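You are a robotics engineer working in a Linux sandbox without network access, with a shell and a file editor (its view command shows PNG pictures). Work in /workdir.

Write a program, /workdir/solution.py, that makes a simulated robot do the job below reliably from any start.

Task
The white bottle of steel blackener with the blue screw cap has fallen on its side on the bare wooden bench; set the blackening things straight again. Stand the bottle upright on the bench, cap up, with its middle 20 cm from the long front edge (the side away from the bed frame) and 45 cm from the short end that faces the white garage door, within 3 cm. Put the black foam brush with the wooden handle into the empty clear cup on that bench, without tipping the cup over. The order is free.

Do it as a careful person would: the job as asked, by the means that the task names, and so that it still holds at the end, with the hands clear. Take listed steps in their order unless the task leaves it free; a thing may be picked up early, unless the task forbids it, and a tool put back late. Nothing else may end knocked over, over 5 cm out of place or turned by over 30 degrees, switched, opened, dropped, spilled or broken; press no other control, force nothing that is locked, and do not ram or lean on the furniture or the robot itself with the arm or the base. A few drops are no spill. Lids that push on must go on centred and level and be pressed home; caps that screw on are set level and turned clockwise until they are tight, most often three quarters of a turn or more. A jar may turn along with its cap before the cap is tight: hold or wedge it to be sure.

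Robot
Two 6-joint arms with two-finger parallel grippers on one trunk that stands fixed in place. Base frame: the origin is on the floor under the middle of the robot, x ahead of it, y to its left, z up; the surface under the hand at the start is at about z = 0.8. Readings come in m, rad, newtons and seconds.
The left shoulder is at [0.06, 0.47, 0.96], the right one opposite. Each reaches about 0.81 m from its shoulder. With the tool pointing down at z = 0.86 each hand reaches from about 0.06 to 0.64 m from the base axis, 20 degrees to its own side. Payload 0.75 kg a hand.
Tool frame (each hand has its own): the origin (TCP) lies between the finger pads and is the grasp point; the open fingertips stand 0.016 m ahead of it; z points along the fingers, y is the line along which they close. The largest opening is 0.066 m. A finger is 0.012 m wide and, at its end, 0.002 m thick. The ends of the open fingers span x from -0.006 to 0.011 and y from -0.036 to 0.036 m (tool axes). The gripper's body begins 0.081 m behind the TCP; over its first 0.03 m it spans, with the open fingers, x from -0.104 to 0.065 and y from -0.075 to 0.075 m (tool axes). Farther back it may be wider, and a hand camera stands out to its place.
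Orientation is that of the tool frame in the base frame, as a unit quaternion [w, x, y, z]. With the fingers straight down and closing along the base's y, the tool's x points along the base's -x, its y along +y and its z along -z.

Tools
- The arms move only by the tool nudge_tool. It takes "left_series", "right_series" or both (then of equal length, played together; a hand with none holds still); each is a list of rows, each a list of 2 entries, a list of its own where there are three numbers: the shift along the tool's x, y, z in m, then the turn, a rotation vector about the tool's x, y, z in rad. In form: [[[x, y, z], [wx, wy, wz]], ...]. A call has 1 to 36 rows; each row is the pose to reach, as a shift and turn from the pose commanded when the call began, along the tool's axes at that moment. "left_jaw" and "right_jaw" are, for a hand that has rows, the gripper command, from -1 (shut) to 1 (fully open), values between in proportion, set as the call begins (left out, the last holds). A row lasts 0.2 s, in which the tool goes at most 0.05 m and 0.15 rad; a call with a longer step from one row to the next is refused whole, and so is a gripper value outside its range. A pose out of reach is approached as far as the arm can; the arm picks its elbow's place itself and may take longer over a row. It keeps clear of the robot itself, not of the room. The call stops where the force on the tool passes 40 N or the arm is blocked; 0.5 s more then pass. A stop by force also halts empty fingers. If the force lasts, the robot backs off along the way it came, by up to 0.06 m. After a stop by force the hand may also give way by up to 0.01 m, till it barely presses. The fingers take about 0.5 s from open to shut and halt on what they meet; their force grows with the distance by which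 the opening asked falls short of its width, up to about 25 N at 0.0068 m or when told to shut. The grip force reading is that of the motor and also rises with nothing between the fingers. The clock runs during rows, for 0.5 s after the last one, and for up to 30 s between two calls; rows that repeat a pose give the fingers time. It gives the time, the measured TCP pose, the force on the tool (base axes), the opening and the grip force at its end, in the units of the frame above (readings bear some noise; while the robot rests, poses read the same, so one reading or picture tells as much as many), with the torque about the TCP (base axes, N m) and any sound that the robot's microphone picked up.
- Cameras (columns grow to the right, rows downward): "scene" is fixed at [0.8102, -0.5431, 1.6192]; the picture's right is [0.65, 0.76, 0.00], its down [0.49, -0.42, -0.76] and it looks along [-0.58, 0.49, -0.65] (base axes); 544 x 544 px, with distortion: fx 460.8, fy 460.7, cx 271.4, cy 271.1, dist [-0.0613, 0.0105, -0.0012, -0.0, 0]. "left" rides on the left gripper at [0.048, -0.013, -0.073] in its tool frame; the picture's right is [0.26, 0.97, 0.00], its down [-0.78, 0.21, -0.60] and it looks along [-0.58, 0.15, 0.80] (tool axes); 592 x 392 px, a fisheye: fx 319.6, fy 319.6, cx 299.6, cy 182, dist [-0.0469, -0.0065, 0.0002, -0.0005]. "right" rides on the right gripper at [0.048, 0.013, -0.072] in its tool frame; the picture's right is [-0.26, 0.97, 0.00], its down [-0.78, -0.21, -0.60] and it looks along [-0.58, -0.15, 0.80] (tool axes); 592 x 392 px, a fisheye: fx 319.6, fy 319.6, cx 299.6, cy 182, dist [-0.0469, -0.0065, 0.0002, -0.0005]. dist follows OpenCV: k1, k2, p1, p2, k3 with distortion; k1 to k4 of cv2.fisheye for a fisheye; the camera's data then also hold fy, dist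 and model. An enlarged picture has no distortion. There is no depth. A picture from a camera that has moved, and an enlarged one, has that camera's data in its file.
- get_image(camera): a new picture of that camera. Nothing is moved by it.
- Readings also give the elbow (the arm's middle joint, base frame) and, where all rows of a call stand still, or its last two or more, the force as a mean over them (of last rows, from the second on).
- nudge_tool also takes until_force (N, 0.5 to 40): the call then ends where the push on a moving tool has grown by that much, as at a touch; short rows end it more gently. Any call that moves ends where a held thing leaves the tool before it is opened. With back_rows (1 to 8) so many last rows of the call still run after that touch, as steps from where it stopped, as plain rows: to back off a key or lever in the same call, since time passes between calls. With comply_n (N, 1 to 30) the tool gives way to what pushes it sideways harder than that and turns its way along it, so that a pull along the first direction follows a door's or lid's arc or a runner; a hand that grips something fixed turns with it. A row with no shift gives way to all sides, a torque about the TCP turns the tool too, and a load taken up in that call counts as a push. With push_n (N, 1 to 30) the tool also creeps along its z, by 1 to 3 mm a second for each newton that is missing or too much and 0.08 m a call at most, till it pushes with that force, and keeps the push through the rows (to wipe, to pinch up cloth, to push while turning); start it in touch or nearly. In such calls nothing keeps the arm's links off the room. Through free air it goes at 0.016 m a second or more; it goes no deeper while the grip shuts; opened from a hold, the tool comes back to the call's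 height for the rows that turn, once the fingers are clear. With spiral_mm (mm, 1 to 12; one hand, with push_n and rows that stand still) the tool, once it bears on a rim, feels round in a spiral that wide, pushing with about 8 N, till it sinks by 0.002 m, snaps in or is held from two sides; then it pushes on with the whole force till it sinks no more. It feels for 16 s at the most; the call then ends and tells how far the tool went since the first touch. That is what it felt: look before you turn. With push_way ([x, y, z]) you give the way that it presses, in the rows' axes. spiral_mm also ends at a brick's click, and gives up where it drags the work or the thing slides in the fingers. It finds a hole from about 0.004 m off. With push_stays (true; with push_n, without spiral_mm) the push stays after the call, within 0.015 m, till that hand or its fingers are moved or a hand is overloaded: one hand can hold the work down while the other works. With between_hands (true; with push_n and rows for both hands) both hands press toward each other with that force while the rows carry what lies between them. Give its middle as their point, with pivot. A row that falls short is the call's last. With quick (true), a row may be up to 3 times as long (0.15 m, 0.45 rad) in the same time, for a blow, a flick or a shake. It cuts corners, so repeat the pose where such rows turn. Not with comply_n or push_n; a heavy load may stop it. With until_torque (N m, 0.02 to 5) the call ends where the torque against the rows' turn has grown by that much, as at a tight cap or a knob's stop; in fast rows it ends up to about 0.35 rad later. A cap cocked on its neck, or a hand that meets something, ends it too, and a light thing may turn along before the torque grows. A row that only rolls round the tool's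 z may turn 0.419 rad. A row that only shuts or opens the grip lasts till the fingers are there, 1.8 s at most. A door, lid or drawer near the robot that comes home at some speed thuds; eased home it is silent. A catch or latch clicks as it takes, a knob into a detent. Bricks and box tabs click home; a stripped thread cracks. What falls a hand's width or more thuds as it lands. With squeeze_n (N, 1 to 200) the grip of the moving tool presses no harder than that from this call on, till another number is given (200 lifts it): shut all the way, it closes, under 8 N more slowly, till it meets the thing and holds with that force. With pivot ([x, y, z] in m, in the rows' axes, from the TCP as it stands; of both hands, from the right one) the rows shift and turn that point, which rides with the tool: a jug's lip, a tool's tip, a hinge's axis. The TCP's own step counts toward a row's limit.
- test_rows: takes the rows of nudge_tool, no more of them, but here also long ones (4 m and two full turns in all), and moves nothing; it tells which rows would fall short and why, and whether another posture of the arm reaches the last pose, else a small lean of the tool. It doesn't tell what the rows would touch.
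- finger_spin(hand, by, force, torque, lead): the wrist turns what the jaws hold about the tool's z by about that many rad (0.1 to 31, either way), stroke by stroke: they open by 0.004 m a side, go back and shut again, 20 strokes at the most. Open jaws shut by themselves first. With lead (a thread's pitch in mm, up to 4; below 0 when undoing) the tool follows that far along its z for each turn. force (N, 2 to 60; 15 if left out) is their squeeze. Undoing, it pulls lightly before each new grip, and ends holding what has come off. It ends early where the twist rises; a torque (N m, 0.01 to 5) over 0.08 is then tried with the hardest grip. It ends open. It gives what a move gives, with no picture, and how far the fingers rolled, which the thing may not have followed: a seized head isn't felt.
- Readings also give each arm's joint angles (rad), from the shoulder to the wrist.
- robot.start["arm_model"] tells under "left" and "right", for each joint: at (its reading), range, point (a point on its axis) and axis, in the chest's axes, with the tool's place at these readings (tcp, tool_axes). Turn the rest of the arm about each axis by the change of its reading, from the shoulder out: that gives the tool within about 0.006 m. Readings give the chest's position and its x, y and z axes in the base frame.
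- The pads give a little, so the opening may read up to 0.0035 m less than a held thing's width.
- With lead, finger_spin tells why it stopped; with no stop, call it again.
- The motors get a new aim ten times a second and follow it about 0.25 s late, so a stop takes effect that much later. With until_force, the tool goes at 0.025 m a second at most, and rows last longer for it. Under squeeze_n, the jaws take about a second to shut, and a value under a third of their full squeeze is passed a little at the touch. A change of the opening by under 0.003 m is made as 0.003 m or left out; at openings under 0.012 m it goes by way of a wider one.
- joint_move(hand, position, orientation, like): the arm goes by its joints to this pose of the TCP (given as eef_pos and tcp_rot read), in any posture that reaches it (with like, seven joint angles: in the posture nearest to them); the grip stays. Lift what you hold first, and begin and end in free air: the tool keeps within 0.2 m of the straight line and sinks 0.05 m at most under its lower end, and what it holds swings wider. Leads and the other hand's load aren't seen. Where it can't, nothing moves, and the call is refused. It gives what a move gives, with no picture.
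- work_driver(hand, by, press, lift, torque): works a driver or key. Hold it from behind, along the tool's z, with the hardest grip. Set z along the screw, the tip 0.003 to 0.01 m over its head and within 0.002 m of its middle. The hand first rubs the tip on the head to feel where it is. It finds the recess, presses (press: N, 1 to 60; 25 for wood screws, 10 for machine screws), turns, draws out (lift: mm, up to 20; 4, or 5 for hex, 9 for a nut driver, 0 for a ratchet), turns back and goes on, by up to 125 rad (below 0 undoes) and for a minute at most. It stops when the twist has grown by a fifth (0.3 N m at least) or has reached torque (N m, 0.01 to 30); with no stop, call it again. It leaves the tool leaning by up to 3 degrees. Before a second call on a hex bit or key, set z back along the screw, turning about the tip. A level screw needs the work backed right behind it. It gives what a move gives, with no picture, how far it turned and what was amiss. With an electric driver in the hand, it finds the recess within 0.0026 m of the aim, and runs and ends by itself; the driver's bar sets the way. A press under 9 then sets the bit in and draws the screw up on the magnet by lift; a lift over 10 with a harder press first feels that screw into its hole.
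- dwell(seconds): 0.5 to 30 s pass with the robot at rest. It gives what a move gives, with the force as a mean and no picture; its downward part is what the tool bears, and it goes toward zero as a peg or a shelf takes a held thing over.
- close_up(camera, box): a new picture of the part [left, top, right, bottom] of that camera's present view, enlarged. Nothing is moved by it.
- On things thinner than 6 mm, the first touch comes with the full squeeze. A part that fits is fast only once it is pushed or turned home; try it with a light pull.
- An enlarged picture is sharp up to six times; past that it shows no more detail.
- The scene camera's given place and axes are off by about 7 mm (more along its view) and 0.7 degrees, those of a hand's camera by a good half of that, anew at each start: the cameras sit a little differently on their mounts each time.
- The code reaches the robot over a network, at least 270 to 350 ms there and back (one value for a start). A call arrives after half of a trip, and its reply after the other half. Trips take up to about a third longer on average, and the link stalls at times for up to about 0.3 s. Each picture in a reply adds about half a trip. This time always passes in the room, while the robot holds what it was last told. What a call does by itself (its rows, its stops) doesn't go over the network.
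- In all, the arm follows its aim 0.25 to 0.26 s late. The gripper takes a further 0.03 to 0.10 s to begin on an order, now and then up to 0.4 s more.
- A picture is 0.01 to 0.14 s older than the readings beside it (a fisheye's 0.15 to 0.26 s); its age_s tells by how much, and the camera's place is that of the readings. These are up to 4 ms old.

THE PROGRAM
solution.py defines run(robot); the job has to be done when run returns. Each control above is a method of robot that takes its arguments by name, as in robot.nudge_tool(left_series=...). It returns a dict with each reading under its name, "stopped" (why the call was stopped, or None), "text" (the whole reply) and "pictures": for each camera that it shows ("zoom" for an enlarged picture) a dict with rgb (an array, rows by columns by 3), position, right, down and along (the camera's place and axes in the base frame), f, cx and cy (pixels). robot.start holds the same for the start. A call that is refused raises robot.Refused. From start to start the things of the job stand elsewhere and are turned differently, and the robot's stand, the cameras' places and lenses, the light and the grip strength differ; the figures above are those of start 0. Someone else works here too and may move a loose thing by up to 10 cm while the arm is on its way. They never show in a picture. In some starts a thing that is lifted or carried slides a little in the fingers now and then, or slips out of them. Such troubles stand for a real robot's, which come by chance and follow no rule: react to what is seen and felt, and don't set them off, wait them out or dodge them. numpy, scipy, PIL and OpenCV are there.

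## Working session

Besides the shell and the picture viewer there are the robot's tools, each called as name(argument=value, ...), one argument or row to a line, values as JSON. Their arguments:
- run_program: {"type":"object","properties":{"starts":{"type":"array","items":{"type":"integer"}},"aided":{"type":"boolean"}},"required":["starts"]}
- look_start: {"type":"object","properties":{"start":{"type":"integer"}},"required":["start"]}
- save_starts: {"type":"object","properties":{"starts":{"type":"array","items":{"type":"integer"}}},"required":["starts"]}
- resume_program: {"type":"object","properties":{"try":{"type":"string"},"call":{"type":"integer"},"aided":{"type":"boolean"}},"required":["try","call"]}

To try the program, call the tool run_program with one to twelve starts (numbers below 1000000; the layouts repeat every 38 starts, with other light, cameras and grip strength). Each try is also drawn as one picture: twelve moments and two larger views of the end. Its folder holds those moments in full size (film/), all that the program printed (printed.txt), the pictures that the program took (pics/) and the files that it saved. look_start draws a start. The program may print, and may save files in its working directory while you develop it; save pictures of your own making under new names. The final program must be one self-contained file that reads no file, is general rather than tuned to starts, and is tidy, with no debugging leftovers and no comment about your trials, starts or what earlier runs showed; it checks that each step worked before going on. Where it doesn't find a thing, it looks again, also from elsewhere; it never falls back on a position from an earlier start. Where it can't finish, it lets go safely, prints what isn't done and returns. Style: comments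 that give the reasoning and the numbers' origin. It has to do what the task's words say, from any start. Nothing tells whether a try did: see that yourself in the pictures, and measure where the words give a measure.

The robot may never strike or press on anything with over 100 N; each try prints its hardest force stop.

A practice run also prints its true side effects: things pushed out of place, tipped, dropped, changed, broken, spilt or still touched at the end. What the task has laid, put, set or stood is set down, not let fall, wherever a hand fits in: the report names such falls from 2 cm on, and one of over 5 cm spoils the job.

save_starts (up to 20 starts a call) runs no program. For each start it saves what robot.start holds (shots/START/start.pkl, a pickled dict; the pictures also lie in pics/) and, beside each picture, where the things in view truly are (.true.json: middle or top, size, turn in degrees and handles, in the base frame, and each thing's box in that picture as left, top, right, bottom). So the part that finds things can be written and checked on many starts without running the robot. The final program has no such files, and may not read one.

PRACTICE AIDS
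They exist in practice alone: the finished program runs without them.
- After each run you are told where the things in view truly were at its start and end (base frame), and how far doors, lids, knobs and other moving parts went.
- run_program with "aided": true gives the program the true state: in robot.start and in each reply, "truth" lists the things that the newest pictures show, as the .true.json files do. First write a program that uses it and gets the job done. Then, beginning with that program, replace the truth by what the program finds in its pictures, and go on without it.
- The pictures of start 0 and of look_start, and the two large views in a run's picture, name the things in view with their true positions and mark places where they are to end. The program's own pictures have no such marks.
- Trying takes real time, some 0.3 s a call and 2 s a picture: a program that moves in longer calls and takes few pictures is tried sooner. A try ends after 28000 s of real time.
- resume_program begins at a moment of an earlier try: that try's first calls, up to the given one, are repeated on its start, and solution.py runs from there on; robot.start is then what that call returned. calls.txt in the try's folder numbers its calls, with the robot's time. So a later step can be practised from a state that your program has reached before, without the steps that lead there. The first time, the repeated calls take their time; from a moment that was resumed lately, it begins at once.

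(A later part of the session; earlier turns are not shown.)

```bash
cd /workdir && cat src/d_things.py
```

```text
# ------------------------------------------------------- finding the things

def colours(view):
    """Maps of what each pixel looks like, judged against the wood in the same picture.

    That cancels exposure and colour cast. In log(blue / red) wood is 0, things without a
    colour lie near 0.27 and the bottle's cap above 0.6.
    """
    if view.maps:
        return view.maps
    rgb = blur(view.rgb.astype(np.float32), 0.6) + 4
    pixels = view.project(cell_to_point(np.stack(np.mgrid[30:500:4, 100:1030:4], -1)))
    top = sample(rgb, pixels[view.contains(pixels, 2)]) if view.contains(pixels, 2).any() else rgb.reshape(-1, 3)
    top = top[top.sum(1) >= 0.7 * np.percentile(top.sum(1), 90)]
    top = top[top[:, 2] / top[:, 0] <= np.percentile(top[:, 2] / top[:, 0], 60)]      # leaves the bottle out
    top = np.median(top, axis=0)
    rgb /= top
    light, tint = rgb.mean(2), np.log(rgb[..., 2] / rgb[..., 0])
    # Where the wood is overexposed its colour is lost, and only brightness tells it from steel.
    shade = 0.5 + 0.3 * ramp(top[1], 235, 255)
    wood = (ramp(np.abs(tint + 0.02), 0.17, 0.11) * ramp(light, shade, shade + 0.12)).astype(np.float32)
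    dark, blue = ramp(light, 0.72, 0.5) * ramp(tint, 0.02, 0.14), ramp(tint, 0.38, 0.56)
    view.maps.update(
        wood=wood,
        white=ramp(tint, 0.04, 0.15) * ramp(light, 0.45, 0.95) * ramp(tint, 0.6, 0.45),
        blue=blue,
        cap=0.65 * dark + 0.35 * cv2.dilate(blue, disc(2)) * dark,       # in shade its blue turns grey
        black=dark * ramp(tint, 0.65, 0.5),
        pitch=ramp(light, 0.48, 0.32),                                   # darker than the cup's wall
        rim=np.log(np.maximum(rgb[..., 2], 0.6)) / 0.2,
        dowel=np.where(wood > 0.1, (np.log(light) - 0.5 * tint) / 0.12, np.nan).astype(np.float32))
    return view.maps


def revolved(profile, n=24):
    """Corners of a round body about z, from (z, radius) pairs."""
    return np.array([r * heading(a) + z * UP for z, r in profile for a in np.arange(n) * 2 * np.pi / n])


def edge_probes(corners, eye, reach):
    """Pairs of points just inside and outside a convex body's outline as seen from `eye`."""
    middle = corners.mean(0)
    seen = (corners - eye) @ frame(middle - eye, (0.6, 0.8, 0.1))
    loop = corners[cv2.convexHull((100 * seen[:, :2] / seen[:, 2:]).astype(np.float32), returnPoints=False)[:, 0]]
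    loop = np.vstack([loop, loop[:1]])
    along = np.r_[0, np.cumsum(np.linalg.norm(np.cross(np.diff(loop, axis=0), unit(middle - eye)), axis=1))]
    marks = (np.arange(36) + 0.5) / 36 * along[-1]
    points = np.stack([np.interp(marks, along, c) for c in loop.T], -1)
    k = np.searchsorted(along, marks)
    out = unit(np.cross(loop[k] - loop[k - 1], points - eye))
    out *= np.sign(((points - middle) * out).sum(1))[:, None]
    return np.array([points - reach * out, points + reach * out])


def ridge_probes(line, eye, reach):
    """Triples of points on and to both sides of a thin line as seen from `eye`."""
    side = unit(np.cross(np.gradient(line, axis=0), line - eye))
    return np.array([line, line - reach * side, line + reach * side])


def contrast(view, colour, points):
    """How well probes (..., 2 or 3, n, 3) in the base frame fit a picture, from -1 to 1 each; 0 if unseen."""
    pixels = view.project(points)
    values = np.moveaxis(sample(colours(view)[colour], pixels), -2, 0)
    if len(values) == 2:
        fit = values[0] - values[1]
    elif colour != "dowel":
        fit = np.clip(values[0] - np.maximum(values[1], values[2]), -0.3, 1)
    else:                          # the light shades one side of the handle more than the other
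        fit = np.clip(np.nan_to_num(values[0] - 0.7 * np.maximum(values[1], values[2])
                                    - 0.3 * np.minimum(values[1], values[2])), -0.3, 1)
    return fit * view.shows(pixels).all(-2)


# The shapes are measured in calibrated close-ups. The bottle's and the brush's frames have their
# origin in the end that is gripped, z toward the other end, and x up when they lie on the bench.
BOTTLE_RADIUS, BOTTLE_LENGTH = 0.035, 0.163                  # length from the cap's middle to the heel
BOTTLE_PROFILE = [(0.014, 0.016), (0.026, 0.029), (0.044, 0.0357), (BOTTLE_LENGTH, 0.0357)]
CAP_WIDTH = 0.033
HANDLE_LENGTH, HANDLE_WIDTH, BRUSH_LENGTH = 0.110, 0.010, 0.175
FOAM = np.array([(x * t, y, z) for z, t in ((HANDLE_LENGTH, 0.008), (0.160, 0.008), (BRUSH_LENGTH, 0.002))
                 for x in (-1, 1) for y in (-0.025, 0.025)])
CUP_HEIGHT, CUP_RIM, CUP_FOOT = 0.124, 0.050, 0.036          # height and the two radii

# Each part: its colour map, its corners or centre line, and for lines the width that is probed.
BOTTLE = [("cap", revolved([(-0.008, CAP_WIDTH / 2), (0.008, CAP_WIDTH / 2)]), None),
          ("white", revolved(BOTTLE_PROFILE), None)]
BRUSH = [("black", FOAM, None),
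         ("dowel", np.outer(np.linspace(0.002, HANDLE_LENGTH - 0.004, 24), UP), HANDLE_WIDTH / 2 + 0.001)]
# Through the cup's mouth the foam and the lower half of the handle show against its grey wall.
BRUSH_IN_CUP = [("pitch", FOAM, None), ("wood", np.outer(np.linspace(0.055, 0.10, 16), UP), HANDLE_WIDTH / 2 + 0.003)]
CUP = [("rim", revolved([(CUP_HEIGHT + 0.001, CUP_RIM - 0.001)], 48), 0.004)]

SLIDE = np.array([0.012, 0.012, 0, 0, 0, 0])                 # ways a thing may differ from a guess
SLIDE_AND_TURN = np.array([0.010, 0.010, 0, 0, 0, 0.08])


def marks(shape, poses, views, reach):
    """Mean contrast [part, view, pose] of a shape at a stack of poses, with the outlines of the first."""
    out = np.zeros((len(shape), len(views), len(poses.p)))
    for j, view in enumerate(views):
        eye = poses[0].inverse()(view.pose.p)
        least = 1.2 * np.linalg.norm(eye) / view.f[0]         # probes closer than a pixel see only blur
        for i, (colour, body, width) in enumerate(shape):
            probes = (edge_probes(body, eye, max(reach, least)) if width is None
                      else ridge_probes(body, eye, max(width, 1.5 * least)))
            points = poses(probes.reshape(-1, 3)).reshape((-1,) + probes.shape)
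            out[i, j] = contrast(view, colour, points).mean(-1)
    return out


def fit_shape(shape, pose, views, doubt, pivot=0.0):
    """The pose near a guess whose outlines best fit the pictures, and each part's mark in each.

    Samples are drawn ever closer round the best ones so far, which needs no clean outline.
    Turns go about the point `pivot` m along the shape's axis.
    """
    views = [v for v in views if v.shows(v.project(pose(np.vstack([body for _, body, _ in shape])))).any()]
    if not views:
        return pose, np.zeros((len(shape), 1))
    rng = np.random.default_rng(0)
    back = Pose(-pivot * UP)
    centre, mean, root = pose @ back.inverse(), np.zeros(6), np.eye(6)
    for reach in (0.008, 0.008, 0.005, 0.005, 0.003, 0.003, 0.002, 0.0015, 0.0015, 0.0015):
        tries = np.vstack([mean, mean + rng.normal(size=(160, 6)) @ root.T]) * (doubt > 0)
        # Squares let the pictures with a free view count most; the guess only breaks ties.
        got = marks(shape, centre.nudged(tries * doubt) @ back, views, reach)
        score = (got * np.abs(got) + 0.3 * got).sum((0, 1)) - 0.004 * (tries ** 2).sum(1)
        best = tries[np.argsort(-score)[:16]]
        mean = best.mean(0)
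        root = np.linalg.cholesky(0.75 * np.cov(best.T) + 0.25 * root @ root.T + 1e-5 * np.eye(6))
    pose = centre.nudged(mean * doubt) @ back
    return pose, marks(shape, pose[None], views, 0.003)[..., 0]


def spots(views, colour, z, kernel, count):
    """Places at height z where the pictures, seen from above, best match a round pattern.

    `kernel` maps the distance from the middle to a weight.
    """
    radius = np.hypot(*np.mgrid[-44:45, -44:45]) * CELL
    weights = kernel(radius).astype(np.float32)
    total, seen = 0, 0.7
    for view in views:
        image = colours(view)[colour]
        shown = from_above(view, view.open_pixels().astype(np.float32), z)[0]
        top = from_above(view, image, z)[0]
        if colour == "rim":
            top = np.clip(cv2.morphologyEx(top, cv2.MORPH_TOPHAT, disc(3)), 0, 1)
        total, seen = total + top * shown, seen + shown
    match = cv2.filter2D(total / seen, -1, weights / weights[weights > 0].sum())
    peaks = np.argwhere((match == cv2.dilate(match, disc(12))) & (match > 0.05))
    places = cell_to_point(peaks[np.argsort(-match[tuple(peaks.T)])], z)
    return places[places[:, 0] < 0.85][:count]               # farther things are beyond the arms


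def rod(place, direction, rise=0.0):
    """Pose of the bottle or brush whose far end lies toward `direction` and `rise` rad below the near end."""
    return Pose(place, about(2, direction) @ about(1, np.pi / 2 + rise) @ about(2, np.pi))


def standing(place, direction=0.0):
    """The bottle upright on the bench."""
    return rod((place[0], place[1], BENCH_Z + BOTTLE_LENGTH), direction, np.pi / 2)


def is_upright(pose, within=0.2):
    return angle_between(pose.R[:, 2], -UP) < within


def sureness(got):
    """How surely a shape is seen: its weakest part's mark, in the pictures that show it best."""
    best = -np.sort(-got, axis=1)[:, :2]
    return float((best @ ((0.6, 0.4) if best.shape[1] == 2 else (1,))).min())


def best_fit(shape, guesses, views, doubt, pivot=0.0):
    """The guess that fits best after refining, and its sureness."""
    fits = [fit_shape(shape, guess, views, doubt(guess), pivot) for guess in guesses]
    return max(((pose, sureness(got)) for pose, got in fits), key=lambda fit: fit[1], default=(None, 0.0))


def guess_bottle(views):
    """The bottle lying or standing: a blue cap with the white body next to it or under it."""
    def cap(r):
        return (r < 0.012) - 0.1 * ((r > 0.024) & (r < 0.036))

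    found = [rod(place, a) for place in spots(views, "blue", BENCH_Z + BOTTLE_RADIUS, cap, 5)
             for a in np.radians(np.arange(0, 360, 12))]
    found += [standing(place) for place in spots(views, "blue", BENCH_Z + BOTTLE_LENGTH, cap, 4)]
    found.sort(key=lambda guess: -marks(BOTTLE, guess[None], views, 0.009).sum())
    return found[:3]


def guess_brush(views):
    """The brush lying flat: a black patch of the foam's size with a pale round handle on it."""
    def foam(r):
        return (r < 0.024) - 0.25 * ((r > 0.046) & (r < 0.06))

    # Steps of 2 degrees and 4 mm cannot miss a handle 10 mm wide; each sector shares its outlines.
    turns, aside = (a.ravel() for a in np.meshgrid(np.radians(np.roll(np.arange(0, 30, 2), 8)), np.arange(-2, 3) * 0.004))
    to_end, found = Pose(np.stack([0 * aside, aside, 0 * aside - FOAM[:, 2].mean()], -1)), []
    for place in spots(views, "black", BENCH_Z + 0.008, foam, 8):
        for sector in np.radians(np.arange(0, 360, 30)):
            poses = rod(place, sector + turns) @ to_end
            black, handle = marks(BRUSH, poses, views, 0.008).clip(0).sum(1)
            score = handle * np.sqrt(black)
            found.append((score.max(), poses[score.argmax()]))
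    found.sort(key=lambda pair: -pair[0])
    return [pose for _, pose in found[:3]]


def guess_brush_in(cup, views):
    """The brush with its foam on the cup's floor and its handle on the rim."""
    side, ahead, aside, roll = (a.ravel() for a in np.meshgrid(
        np.radians(np.arange(0, 360, 6)), (0, -0.02, -0.01, 0.01), (0, -0.01, 0.01), (0, np.pi / 2)))
    tips = cup.p + ahead[:, None] * heading(side) + aside[:, None] * heading(side + np.pi / 2) + 0.004 * UP
    down = unit(tips - cup.p - (CUP_RIM - 0.008) * heading(side) - CUP_HEIGHT * UP)
    poses = (rod(tips, np.arctan2(down[:, 1], down[:, 0]), np.arcsin(-down[:, 2]))
             @ Pose(-BRUSH_LENGTH * UP, about(2, roll)))
    found = []
    for sector in np.arange(12):                              # each shares its outlines
        part = poses[(np.degrees(side).round() // 30 == sector)]
        score = marks(BRUSH_IN_CUP, part, views, 0.005).clip(0).sum(1).prod(0)
        found.append((score.max(), part[score.argmax()]))
    found.sort(key=lambda pair: -pair[0])
    return [pose for _, pose in found[:2]]


def guess_cup(views):
    """The cup standing: its rolled rim is a thin bright ring at one height in every picture."""
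    def ring(r):
        return np.exp(-((r - CUP_RIM + 0.001) / 0.002) ** 2)

    return [Pose(place - CUP_HEIGHT * UP) for place in spots(views, "rim", BENCH_Z + CUP_HEIGHT, ring, 3)]


# For each thing: its shape, first guesses and their doubt, the sureness that counts as seen, how far
# along its z its middle is, and the convex bodies that it fills.
Kind = namedtuple("Kind", "shape guesses doubt enough middle bodies")
THINGS = {
    "bottle": Kind(BOTTLE, guess_bottle, lambda pose: SLIDE if is_upright(pose) else SLIDE_AND_TURN, 0.35, 0.05,
                   [body for _, body, _ in BOTTLE]),
    "brush": Kind(BRUSH, guess_brush, lambda pose: 0.6 * SLIDE_AND_TURN, 0.25, 0.085,
                  [FOAM, revolved([(0, HANDLE_WIDTH / 2), (HANDLE_LENGTH, HANDLE_WIDTH / 2)], 8)]),
    "cup": Kind(CUP, guess_cup, lambda pose: 0.4 * SLIDE, 0.22, 0.10,
                [revolved([(0, CUP_FOOT + 0.002), (CUP_HEIGHT + 0.002, CUP_RIM + 0.002)])])}


# ------------------------------------------------ the bench and what is in the way

def find_goal(views):
    """Where the bottle is to stand, and a test for being over the bench; None if an edge isn't seen.

    The robot stands at the long front edge, with the garage door to its left.
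    """
    wood = seen = 0
    for view in views:
        shown, footprint = from_above(view, view.open_pixels().astype(np.float32))
        weight = shown * (footprint < 0.008) * (CELL / np.maximum(footprint, CELL))
        wood, seen = wood + weight * from_above(view, colours(view)["wood"])[0], seen + weight
    lead = ((2 * wood - seen) / (seen + 0.05)).astype(np.float32)      # +1 wood, -1 none, 0 unseen

    def rise(profile):
        """Cell and height of the step up that best parts no wood from wood."""
        rough = int(np.argmin(np.cumsum(profile)))
        step = np.convolve(profile, np.r_[np.ones(4), 0, -np.ones(4)] / 8, "same")
        near = np.clip(np.arange(rough - 10, rough + 11), 0, len(step) - 1)
        return near[np.argmax(step[near])], step[near].max()

    def turned(yaw):
        to_map = cv2.getRotationMatrix2D((CELLS[1] / 2, 100), yaw, 1)
        return cv2.warpAffine(lead, to_map, CELLS[::-1], flags=cv2.INTER_LINEAR | cv2.WARP_INVERSE_MAP), to_map

    yaw = max(np.arange(-10, 10.1, 0.25), key=lambda a: rise(turned(a)[0][:300, 300:900].mean(1))[1])
    top, to_map = turned(yaw)
    front, front_step = rise(top[:300, 300:900].mean(1))
    end, end_step = rise(top[front + 15:front + 150, :600:-1].mean(0))
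    if min(front_step, end_step) < 0.3:
        return None
    corner, inward = (cell_to_point((to_map @ (CELLS[1] - 1 - end, front + k, 1))[::-1]) for k in (0, 100))
    edges = Pose(corner, frame(UP, inward - corner))          # x into the bench, y toward the door
    return edges((0.20, -0.45, 0)), edges                     # the task's two measures


VOXEL = 0.01
GRID_ORIGIN, GRID = np.array([-0.1, -0.85, BENCH_Z + 0.01]), (110, 175, 45)
STAND_FRONT, STAND_TOP = 0.19, 0.84                           # the robot's own platform


def voxel_points():
    return GRID_ORIGIN + np.stack(np.mgrid[:GRID[0], :GRID[1], :GRID[2]], -1) * VOXEL


def silhouette(view, bodies):
    """Pixels covered by convex bodies, each given by its corners."""
    mask = np.zeros(view.rgb.shape[:2], np.uint8)
    for corners in bodies:
        pixels = view.project(corners)
        if np.abs(pixels).max() < 3000:
            cv2.fillConvexPoly(mask, cv2.convexHull(np.round(pixels).astype(np.int32)), 1)
    return mask > 0


def carve(views, edges, known):
    """Heights of what stands on the bench, apart from the `known` bodies.

    Space is free where the pictures show bare wood through it. Pixels beside the bench or on a
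    known body say nothing, and what is taken has to stand on something.
    """
    points = voxel_points()
    inside = edges.inverse()(points[..., 0, :])
    cells = (inside[..., 0] > 0.01) & (inside[..., 0] < 0.62) & (inside[..., 1] < -0.01) & (inside[..., 1] > -1.3)
    points = points[cells][:, :32]
    free, taken, covered = 0, 0, []
    for view in views:
        pixels = view.project(points)
        ray = points - view.pose.p
        behind = edges.inverse()(view.pose.p + ray * ((BENCH_Z - view.pose.p[2]) / np.minimum(ray[..., 2:], -1e-3)))
        over = (behind[..., 0] > 0.005) & (behind[..., 0] < 0.78) & (behind[..., 1] < -0.005) & (behind[..., 1] > -1.3)
        says = view.shows(pixels) & over & (sample(grow(silhouette(view, known), 3).astype(np.float32), pixels) < 0.5)
        wood = sample(cv2.erode(colours(view)["wood"], disc(1)), pixels)
        free, taken = free + says * wood, taken + says * (1 - wood)
        covered.append(says & (sample(cv2.dilate(colours(view)["wood"], disc(1)), pixels) < 0.3))
    solid = (taken > 0.5) & (free < 0.25 * taken)
    heights = np.zeros(GRID[:2], int)
    heights[cells] = np.cumprod(solid, axis=1).sum(1)
    # Low specks, and low rims round the known bodies, are knots and shadows.
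    near = np.zeros(GRID[:2], np.uint8)
    for corners in known:
        outline = np.round((corners - GRID_ORIGIN)[:, 1::-1] / VOXEL).astype(np.int32)
        cv2.fillConvexPoly(near, cv2.convexHull(outline), 1)
    parts = ndimage.label(heights > 0, np.ones((3, 3)))[0]
    heights[(heights <= 2) & (grow(near, 2) | (np.bincount(parts.ravel())[parts] < 5))] = 0
    # Carving leaves a roof of unseen air over a flat plate. Height is proven only by a covered
    # pixel whose ray meets nothing else, so keep a third more than is proven within 4 cm.
    solid, proofs = np.arange(points.shape[1]) < heights[cells][:, None], np.zeros(GRID)
    voxels = np.round((points[solid] - GRID_ORIGIN) / VOXEL).astype(int)
    widened = ndimage.maximum_filter(heights, 5)              # shiny things are carved too thin
    for view, cover in zip(views, covered):
        ray = unit(points[solid] - view.pose.p)
        steps = np.minimum(np.r_[-40:-10, 3:45], voxels[:, 2:] / -ray[:, 2:])      # skips the body's own thickness
        passed = np.round(voxels[:, None] + ray[:, None] * steps[..., None]).astype(int)
        i, j, k = np.moveaxis(np.clip(passed, 0, np.array(GRID) - 1), -1, 0)
        alone = (k >= np.where(steps < 0, widened[i, j], heights[i, j])).all(1)
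        proofs[tuple(voxels[cover[solid] & alone].T)] += 1
    proven = (proofs > 0) & (ndimage.uniform_filter(proofs, 3) * 27 > 5.5)         # fewer are knots
    tops = (proven * np.arange(1, GRID[2] + 1)).max(2).astype(np.uint8)
    return np.minimum(heights, np.maximum(cv2.dilate(tops, disc(4)) * 4 // 3, 2))


def distance_field(heights):
    """Distance from each voxel to what stands on the bench and to the robot's platform."""
    points = voxel_points()
    solid = (np.arange(GRID[2]) < heights[..., None]) | ((points[..., 0] < STAND_FRONT) & (points[..., 2] < STAND_TOP))
    return (ndimage.distance_transform_edt(~solid) - 0.5).astype(np.float32) * VOXEL


def to_cylinder(points, pose, low, high, radius, hollow=False):
    """Distance from points to a cylinder round a pose's z, or only to its wall."""
    x, y, z = np.moveaxis(pose.inverse()(points), -1, 0)
    across, along = np.hypot(x, y) - radius, np.maximum(low - z, z - high)
    if hollow:
        across = np.abs(across)
    return np.hypot(across.clip(0), along.clip(0)) + np.maximum(across, along).clip(None, 0)
```

```bash
cd /workdir && cat src/e_place.py
```

```text
# --------------------------------------------- the workplace: looking and moving

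# The left hand's first looks (the right one mirrors them): place, way of the fingers, and azimuth
# of the tool's x in degrees. They stay 0.35 m over the bench, show the work from all sides and
# turn every joint, which the calibration needs.
SURVEY = [((0.30, 0.47, 1.16), (0, 0, -1), 180), ((0.26, 0.22, 1.17), (0.3, 0, -1), 175),
          ((0.37, 0.17, 1.16), (0.15, -0.3, -1), 100), ((0.52, 0.37, 1.15), (0.35, -0.3, -1), 60),
          ((0.40, 0.30, 1.15), (0.25, 0.35, -1), -125)]
AREAS = np.array([(0.47, y, 0.82) for y in (-0.25, 0.05, 0.35)])       # 0.24 m round these is in reach
ROOM = 0.035                                          # m to keep from things: thrice the arm's lag


def effort(change):
    """Size of a change of angles, each joint weighed by how much it sweeps the hand about."""
    return np.linalg.norm(change * (1, 1, 0.8, 0.5, 0.5, 0.25), axis=-1)


def joint_room(q):
    """How far (rad) angles are from their nearest limit; negative beyond it."""
    return np.minimum(q - LOW, HIGH - q).min(-1)


class Workplace:
    """The arms and cameras in one calibrated frame, and what is known of the bench."""

    def __init__(self, robot):
        self.robot = robot
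        self.arms = [Arm(robot, side) for side in ("left", "right")]
        self.scene = View(robot.start["pictures"]["scene"])
        self.things = dict.fromkeys(THINGS)           # latest pose of each; None while held or lost
        self.sightings = dict.fromkeys(THINGS, [])    # the pictures that each pose rests on
        self.reference = self.field = self.edges = self.goal = None
        self.rng = np.random.default_rng(0)

    def other(self, arm):
        return self.arms[arm is self.arms[0]]

    @staticmethod
    def posture(arm, look, lift=0.0):
        place, way, azimuth = look
        mirror = np.array([1, arm.sign, 1])
        return arm.angles(Pose(mirror * place + lift * UP, frame(mirror * way, mirror * heading(np.radians(azimuth)))))

    def close_up(self, camera, view, target, radius):
        """An enlarged picture of the ball round `target`, placed like `view`; None if it isn't in sight."""
        size, pixel = np.array(view.rgb.shape[1::-1]) - 1, view.project(target)
        if not view.contains(pixel):
            return None
        half = int(np.clip(radius * view.f[0] / np.linalg.norm(target - view.pose.p), 45, size.min() // 2))
        middle = np.clip(pixel, half, size - half).astype(int)
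        zoom = picture(self.robot, camera, np.r_[middle - half, middle + half]).placed(view.pose)
        if view.hidden is not None:
            pixels = view.project(view.pose(zoom.lens_rays(zoom.pixels())))
            zoom.hidden = sample(view.hidden.astype(np.float32), pixels) > 0.5
        return zoom

    def survey(self):
        """Look all round, calibrate cameras and arms on the wood's grain, and map the bench."""
        scene, grains, shots, placed = [self.scene], [Grain.of(self.scene)], [], {}
        for lift in (0.0, -0.025):                    # the second round only if too little was made out
            for look in SURVEY:
                play({arm: arm.rows_to(between(arm.q, self.posture(arm, look, lift)), FAST) for arm in self.arms},
                     left_jaw=1, right_jaw=1)
                if look is SURVEY[0]:                 # the arms are out of the scene camera's way
                    tiles = [v for v in (self.close_up("scene", self.scene, a, 0.24) for a in AREAS) if v]
                    scene, grains = scene + tiles, grains + [Grain.of(v) for v in tiles]
                shots += [(arm, arm.solve(arm.read), picture(self.robot, arm.side)) for arm in self.arms]
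            for k in 2 * list(range(len(shots))):     # each placed picture widens the map for the rest
                view = None if k in placed else register(shots[k][2], Grain.merged(grains))
                if view:
                    placed[k] = view
                    grains.append(Grain.of(view))
            if all(sum(shots[k][0] is arm for k in placed) >= 3 for arm in self.arms):
                break
        else:
            raise Setback("the hands' cameras could not be placed on the bench")
        scene, *hands = adjust([scene] + [[view] for view in placed.values()])
        for k, (view,) in zip(placed, hands):
            shots[k][0].fixes.append((shots[k][1], view))
        carry = calibrate(self.arms, free_map=True)
        views = [view.placed(carry(view.pose)) for view in scene]
        self.scene = views[0]
        for arm in self.arms:
            find_fingers(arm, [view for owner, _, view in shots if owner is arm])
            for _, view in arm.fixes:
                view.hidden = arm.fingers
                views.append(view)
        self.reference = Grain.merged([Grain.of(view) for view in views])
        measured = find_goal(views)
        if measured is None:
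            raise Setback("the bench's edges were not made out")
        self.goal, self.edges = measured
        for name in THINGS:
            self.locate(name, views[1:])
        known = [pose(body) for name, pose in self.things.items() if pose for body in THINGS[name].bodies]
        self.field = distance_field(carve(views, self.edges, known))

    def look(self, target, radius, arms):
        """New pictures of the ball round `target` from the scene camera and from these empty hands."""
        views = [self.close_up("scene", self.scene, target, radius)]
        for arm in arms:
            view = picture(self.robot, arm.side).placed(arm.camera_at(arm.q))
            view.hidden = arm.hidden_in(view)
            fix = register(view, self.reference)
            print("   fix", arm.side, fix and ((fix.pose.minus(view.pose) * 1e3).round(1), fix.good, round(fix.spread * 1e3, 1)))  #DBG
            # Farther from the calibrated arm's word than this, the match is a false one.
            if fix and np.all(np.abs(fix.pose.minus(view.pose)) < HAND_DOUBT * 0.6 + 3 * fix.spread):
                arm.fixes.append((arm.solve(arm.read), fix))
                calibrate([arm], free_map=False)
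                view = fix if fix.spread < 0.0015 else view.placed(arm.camera_at(arm.q))
            views.append(view)
            if np.linalg.norm(target - view.pose.p) > 1.6 * radius:
                views.append(self.close_up(arm.side, view, target, radius))
        return [view for view in views if view]

    def locate(self, name, views):
        """Update a thing's pose from these pictures; tells whether it was seen."""
        kind, last = THINGS[name], self.things[name]
        pose, sure = best_fit(kind.shape, kind.guesses(views) + ([last] if last else []), views, kind.doubt, kind.middle)
        print("  ", name, "sure %.2f" % sure, pose and (pose.p.round(4), pose.R[:, 2].round(2)))  #DBG
        if sure < kind.enough:
            return False
        if last and np.abs((pose(kind.bodies[0]) - last(kind.bodies[0])).mean(0)).max() < 0.008:
            views = self.sightings[name][-6:] + views     # it has not been moved, so those still count
            pose = fit_shape(kind.shape, pose, views, kind.doubt(pose) / 2, kind.middle)[0]
        self.things[name], self.sightings[name] = pose, views
        return True

    def middle(self, name):
        return self.things[name](THINGS[name].middle * UP)

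    def locate_in_cup(self, views):
        """Update the cup's pose, and the brush's if it shows in there; tells whether it does."""
        if not self.locate("cup", views):
            return False
        pose, sure = best_fit(BRUSH_IN_CUP, guess_brush_in(self.things["cup"], views), views,
                              lambda guess: np.array([0.003, 0.003, 0.001, 0.03, 0.03, 0.3]), HANDLE_LENGTH)
        print("   in the cup sure %.2f" % sure)  #DBG
        if sure > 0.15:                               # an empty cup scores about 0
            self.things["brush"] = pose
        return sure > 0.15

    def seek(self, name):
        """Look for a thing from fresh sides: where it should be, then all over the bench."""
        likely = [self.middle(thing) for thing in [name] + ["cup"] * (name == "brush") if self.things[thing]]
        for target in likely + 2 * list(AREAS):
            movers = [arm for arm in self.arms if arm.gap > OPEN - 0.004]
            for arm in movers:
                near = self.posture(arm, SURVEY[self.rng.integers(1, len(SURVEY) - 1)])
                self.watch(arm, target, near, 0.3)
            views = self.look(target, 0.2, movers)
            if name == "brush" and self.locate_in_cup(views) or self.locate(name, views):
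                return
        self.things[name] = None
        raise Setback("the %s was not found" % name)

    def free_space(self, points, ignore=(), hollow=False):
        """Distance from points to whatever stands on the bench."""
        cells = np.moveaxis((points - GRID_ORIGIN) / VOXEL, -1, 0)
        room = ndimage.map_coordinates(self.field, cells, order=1, mode="nearest")
        sizes = {"bottle": (0, BOTTLE_LENGTH, BOTTLE_RADIUS), "cup": (0, CUP_HEIGHT, CUP_RIM, hollow),
                 "brush": (0, BRUSH_LENGTH, 0.015)}
        for name, pose in self.things.items():
            if pose and name not in ignore:
                room = np.minimum(room, to_cylinder(points, pose, *sizes[name]))
        return room

    def clearance(self, arm, q, gap, ignore=(), hollow=False, low=False):
        """Least distance from the arm at each of a stack of angles to things and to the bench.

        With `low` the fingers may come down to the bench.
        """
        centres, radii = arm.balls(q, gap)
        room = self.free_space(centres, ignore, hollow) - radii
        height = centres[..., 2] - BENCH_Z - radii
        return np.minimum(room.min(-1), height[..., 2 * len(FINGER_BALLS) * low:].min(-1))

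    def apart(self, arm, q, other_q):
        """Least distance from the arm at each of a stack of angles to the other one along a way."""
        centres, radii = arm.balls(q, OPEN)
        others = self.other(arm).balls(other_q, OPEN)[0].reshape(-1, 3)
        return (cKDTree(others).query(centres)[0] - radii).min(-1) - 0.035

    def hazard(self, arm, ways, gap, **how):
        """Cost of each of a stack of ways, from how near it comes to things and to the joints' limits."""
        limits = joint_room(ways).min(-1)
        steps = np.diff(ways, axis=-2)
        able = (limits > 0) & (np.abs(steps).max((-1, -2)) < 0.5)      # a larger step is a joint's wrap
        free = np.zeros(able.shape)
        free[able] = self.clearance(arm, ways[able], gap, **how).min(-1)
        cost = 3 * ramp(free, ROOM, 0) ** 2 + 1.5 * ramp(limits, 0.3, 0) ** 2
        return np.where(free > 0, cost + 0.15 * effort(steps).sum(-1), np.inf)

    def route(self, arm, goal, load=None):
        """A way through free air to these angles, or None; `load` is balls (x, y, z, radius) in the tool's frame."""
        start = arm.q

        def room(q):
            free = np.minimum(self.clearance(arm, q, arm.gap), self.apart(arm, q, self.other(arm).q) - 0.02)
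            if load is None:
                return free, 0.0
            centres = arm.tool_at(q)(load[:, :3])
            free = np.minimum(free, (np.minimum(self.free_space(centres), centres[..., 2] - BENCH_Z) - load[:, 3]).min(-1))
            # Should the load slip, it is to land on the bench, and from no great height.
            x, _, z = np.moveaxis(self.edges.inverse()(centres.mean(-2)), -1, 0)
            return free, 6 * ramp(x, 0.10, 0.0) + 2 * ramp(z, 0.15, 0.45)

        least = min(room(np.array([start, goal]))[0].min() - 0.004, 0.015)
        share = np.linspace(0, 1, 41)[:, None]
        best, shift = (np.inf, None), np.zeros((2, 6))
        for spread in (0.0, 0.35, 0.2, 0.1, 0.6, 0.3, 0.15):
            # Bow the straight way by two humps, an early and a late one.
            humps = shift + spread * self.rng.normal(size=(250 if spread else 1, 2, 6))
            ways = (start + (goal - start) * share + 6.75 * share * (1 - share)
                    * ((1 - share) * humps[:, :1] + share * humps[:, 1:]))
            free, risk = room(ways)
            steps = effort(np.diff(ways, axis=1))
            beyond = (np.minimum(joint_room(ways[:, [0, -1]]).min(), 0) - joint_room(ways)).clip(0).max(1)
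            cost = (steps * (1 + risk + 40 * ramp(free, ROOM, -ROOM) ** 2)[:, 1:]).sum(1)
            cost += 1000 * ((least - free.min(1)).clip(0) + beyond)
            k = cost.argmin()
            if cost[k] < best[0]:
                best, shift = (cost[k], ways[k], free[k].min() >= least and beyond[k] < 0.02), humps[k]
            if best[2] and (spread == 0.1 or load is None and free[k, 2:-2].min() > ROOM):
                break
        return best[1][1:] if best[2] else None

    def travel(self, arm, goal, load=None, pace=FAST):
        way = self.route(arm, goal, load)
        if way is None:
            raise Setback("no free way for the %s arm" % arm.side)
        arm.follow(way, pace)

    def watch(self, arm, target, near, distance, other_way=None):
        """Bring a hand's camera to a free view of `target`, in a posture like `near`.

        It keeps off `other_way`, the angles that the other arm is about to go through.
        """
        azimuth, slope, reach, roll = (a.ravel() for a in np.meshgrid(
            np.radians(np.arange(0, 360, 20)), np.radians([30, 45, 60, 75]), distance * np.array([0.8, 1, 1.3, 1.7]),
            np.radians(np.arange(0, 360, 30))))
        sight = rod(target, azimuth, slope) @ Pose(-reach[:, None] * UP, about(2, roll))
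        # The target is to show above the fingertips, 16 degrees from the tool's z.
        q = arm.angles(sight @ Pose((0, 0, 0), about(1, 0.28)) @ Pose(-arm.to_camera.p))
        able = joint_room(q) > 0.05
        q, slope, reach, eyes = q[able], slope[able], reach[able], sight.p[able]
        other_q = np.vstack([self.other(arm).q] + ([] if other_way is None else [other_way]))
        free = np.minimum(self.clearance(arm, q, OPEN), self.apart(arm, q, other_q) - 0.04)
        line = target + unit(eyes - target)[:, None] * np.linspace(0.05, 1, 20)[:, None] * reach[:, None, None]
        blocked = self.free_space(line, THINGS).min(1)
        if other_way is not None:
            balls = cKDTree(self.other(arm).balls(other_way[-1], 0)[0][4:])
            blocked = np.minimum(blocked, balls.query(line)[0].min(1) - 0.03)
        camera = arm.camera_at(q)
        axis = camera.R[..., 2]
        ahead = self.edges.inverse()(camera.p + axis * (BENCH_Z - camera.p[:, 2:]) / np.minimum(axis[:, 2:], -0.1))
        cost = (0.6 * effort(q - near) + np.abs(np.log(reach / distance))
                + 0.8 * ramp(slope, 1.1, 0.3) + 2 * ramp(blocked, 0.03, 0) + 1000 * (ROOM + 0.01 - free).clip(0)
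                # The grain has to fill much of the picture.
                + 1.5 * ramp(np.linalg.norm(ahead - self.edges.inverse()(target), axis=1), 0.12, 0.5)
                + ramp(ahead[:, 0], 0.08, -0.05)
                # A side that the scene camera doesn't see tells more.
                + 0.6 * ramp(unit(eyes - target) @ unit(self.scene.pose.p - target), 0.6, 1))
        for k in np.argsort(cost)[:12:4]:             # if no view can be reached, the present one has to do
            way = self.route(arm, q[k]) if cost[k] < 10 else None
            if way is not None:
                return arm.follow(way, FAST)

    def park(self, arm):
        self.travel(arm, self.posture(arm, SURVEY[0]))
```

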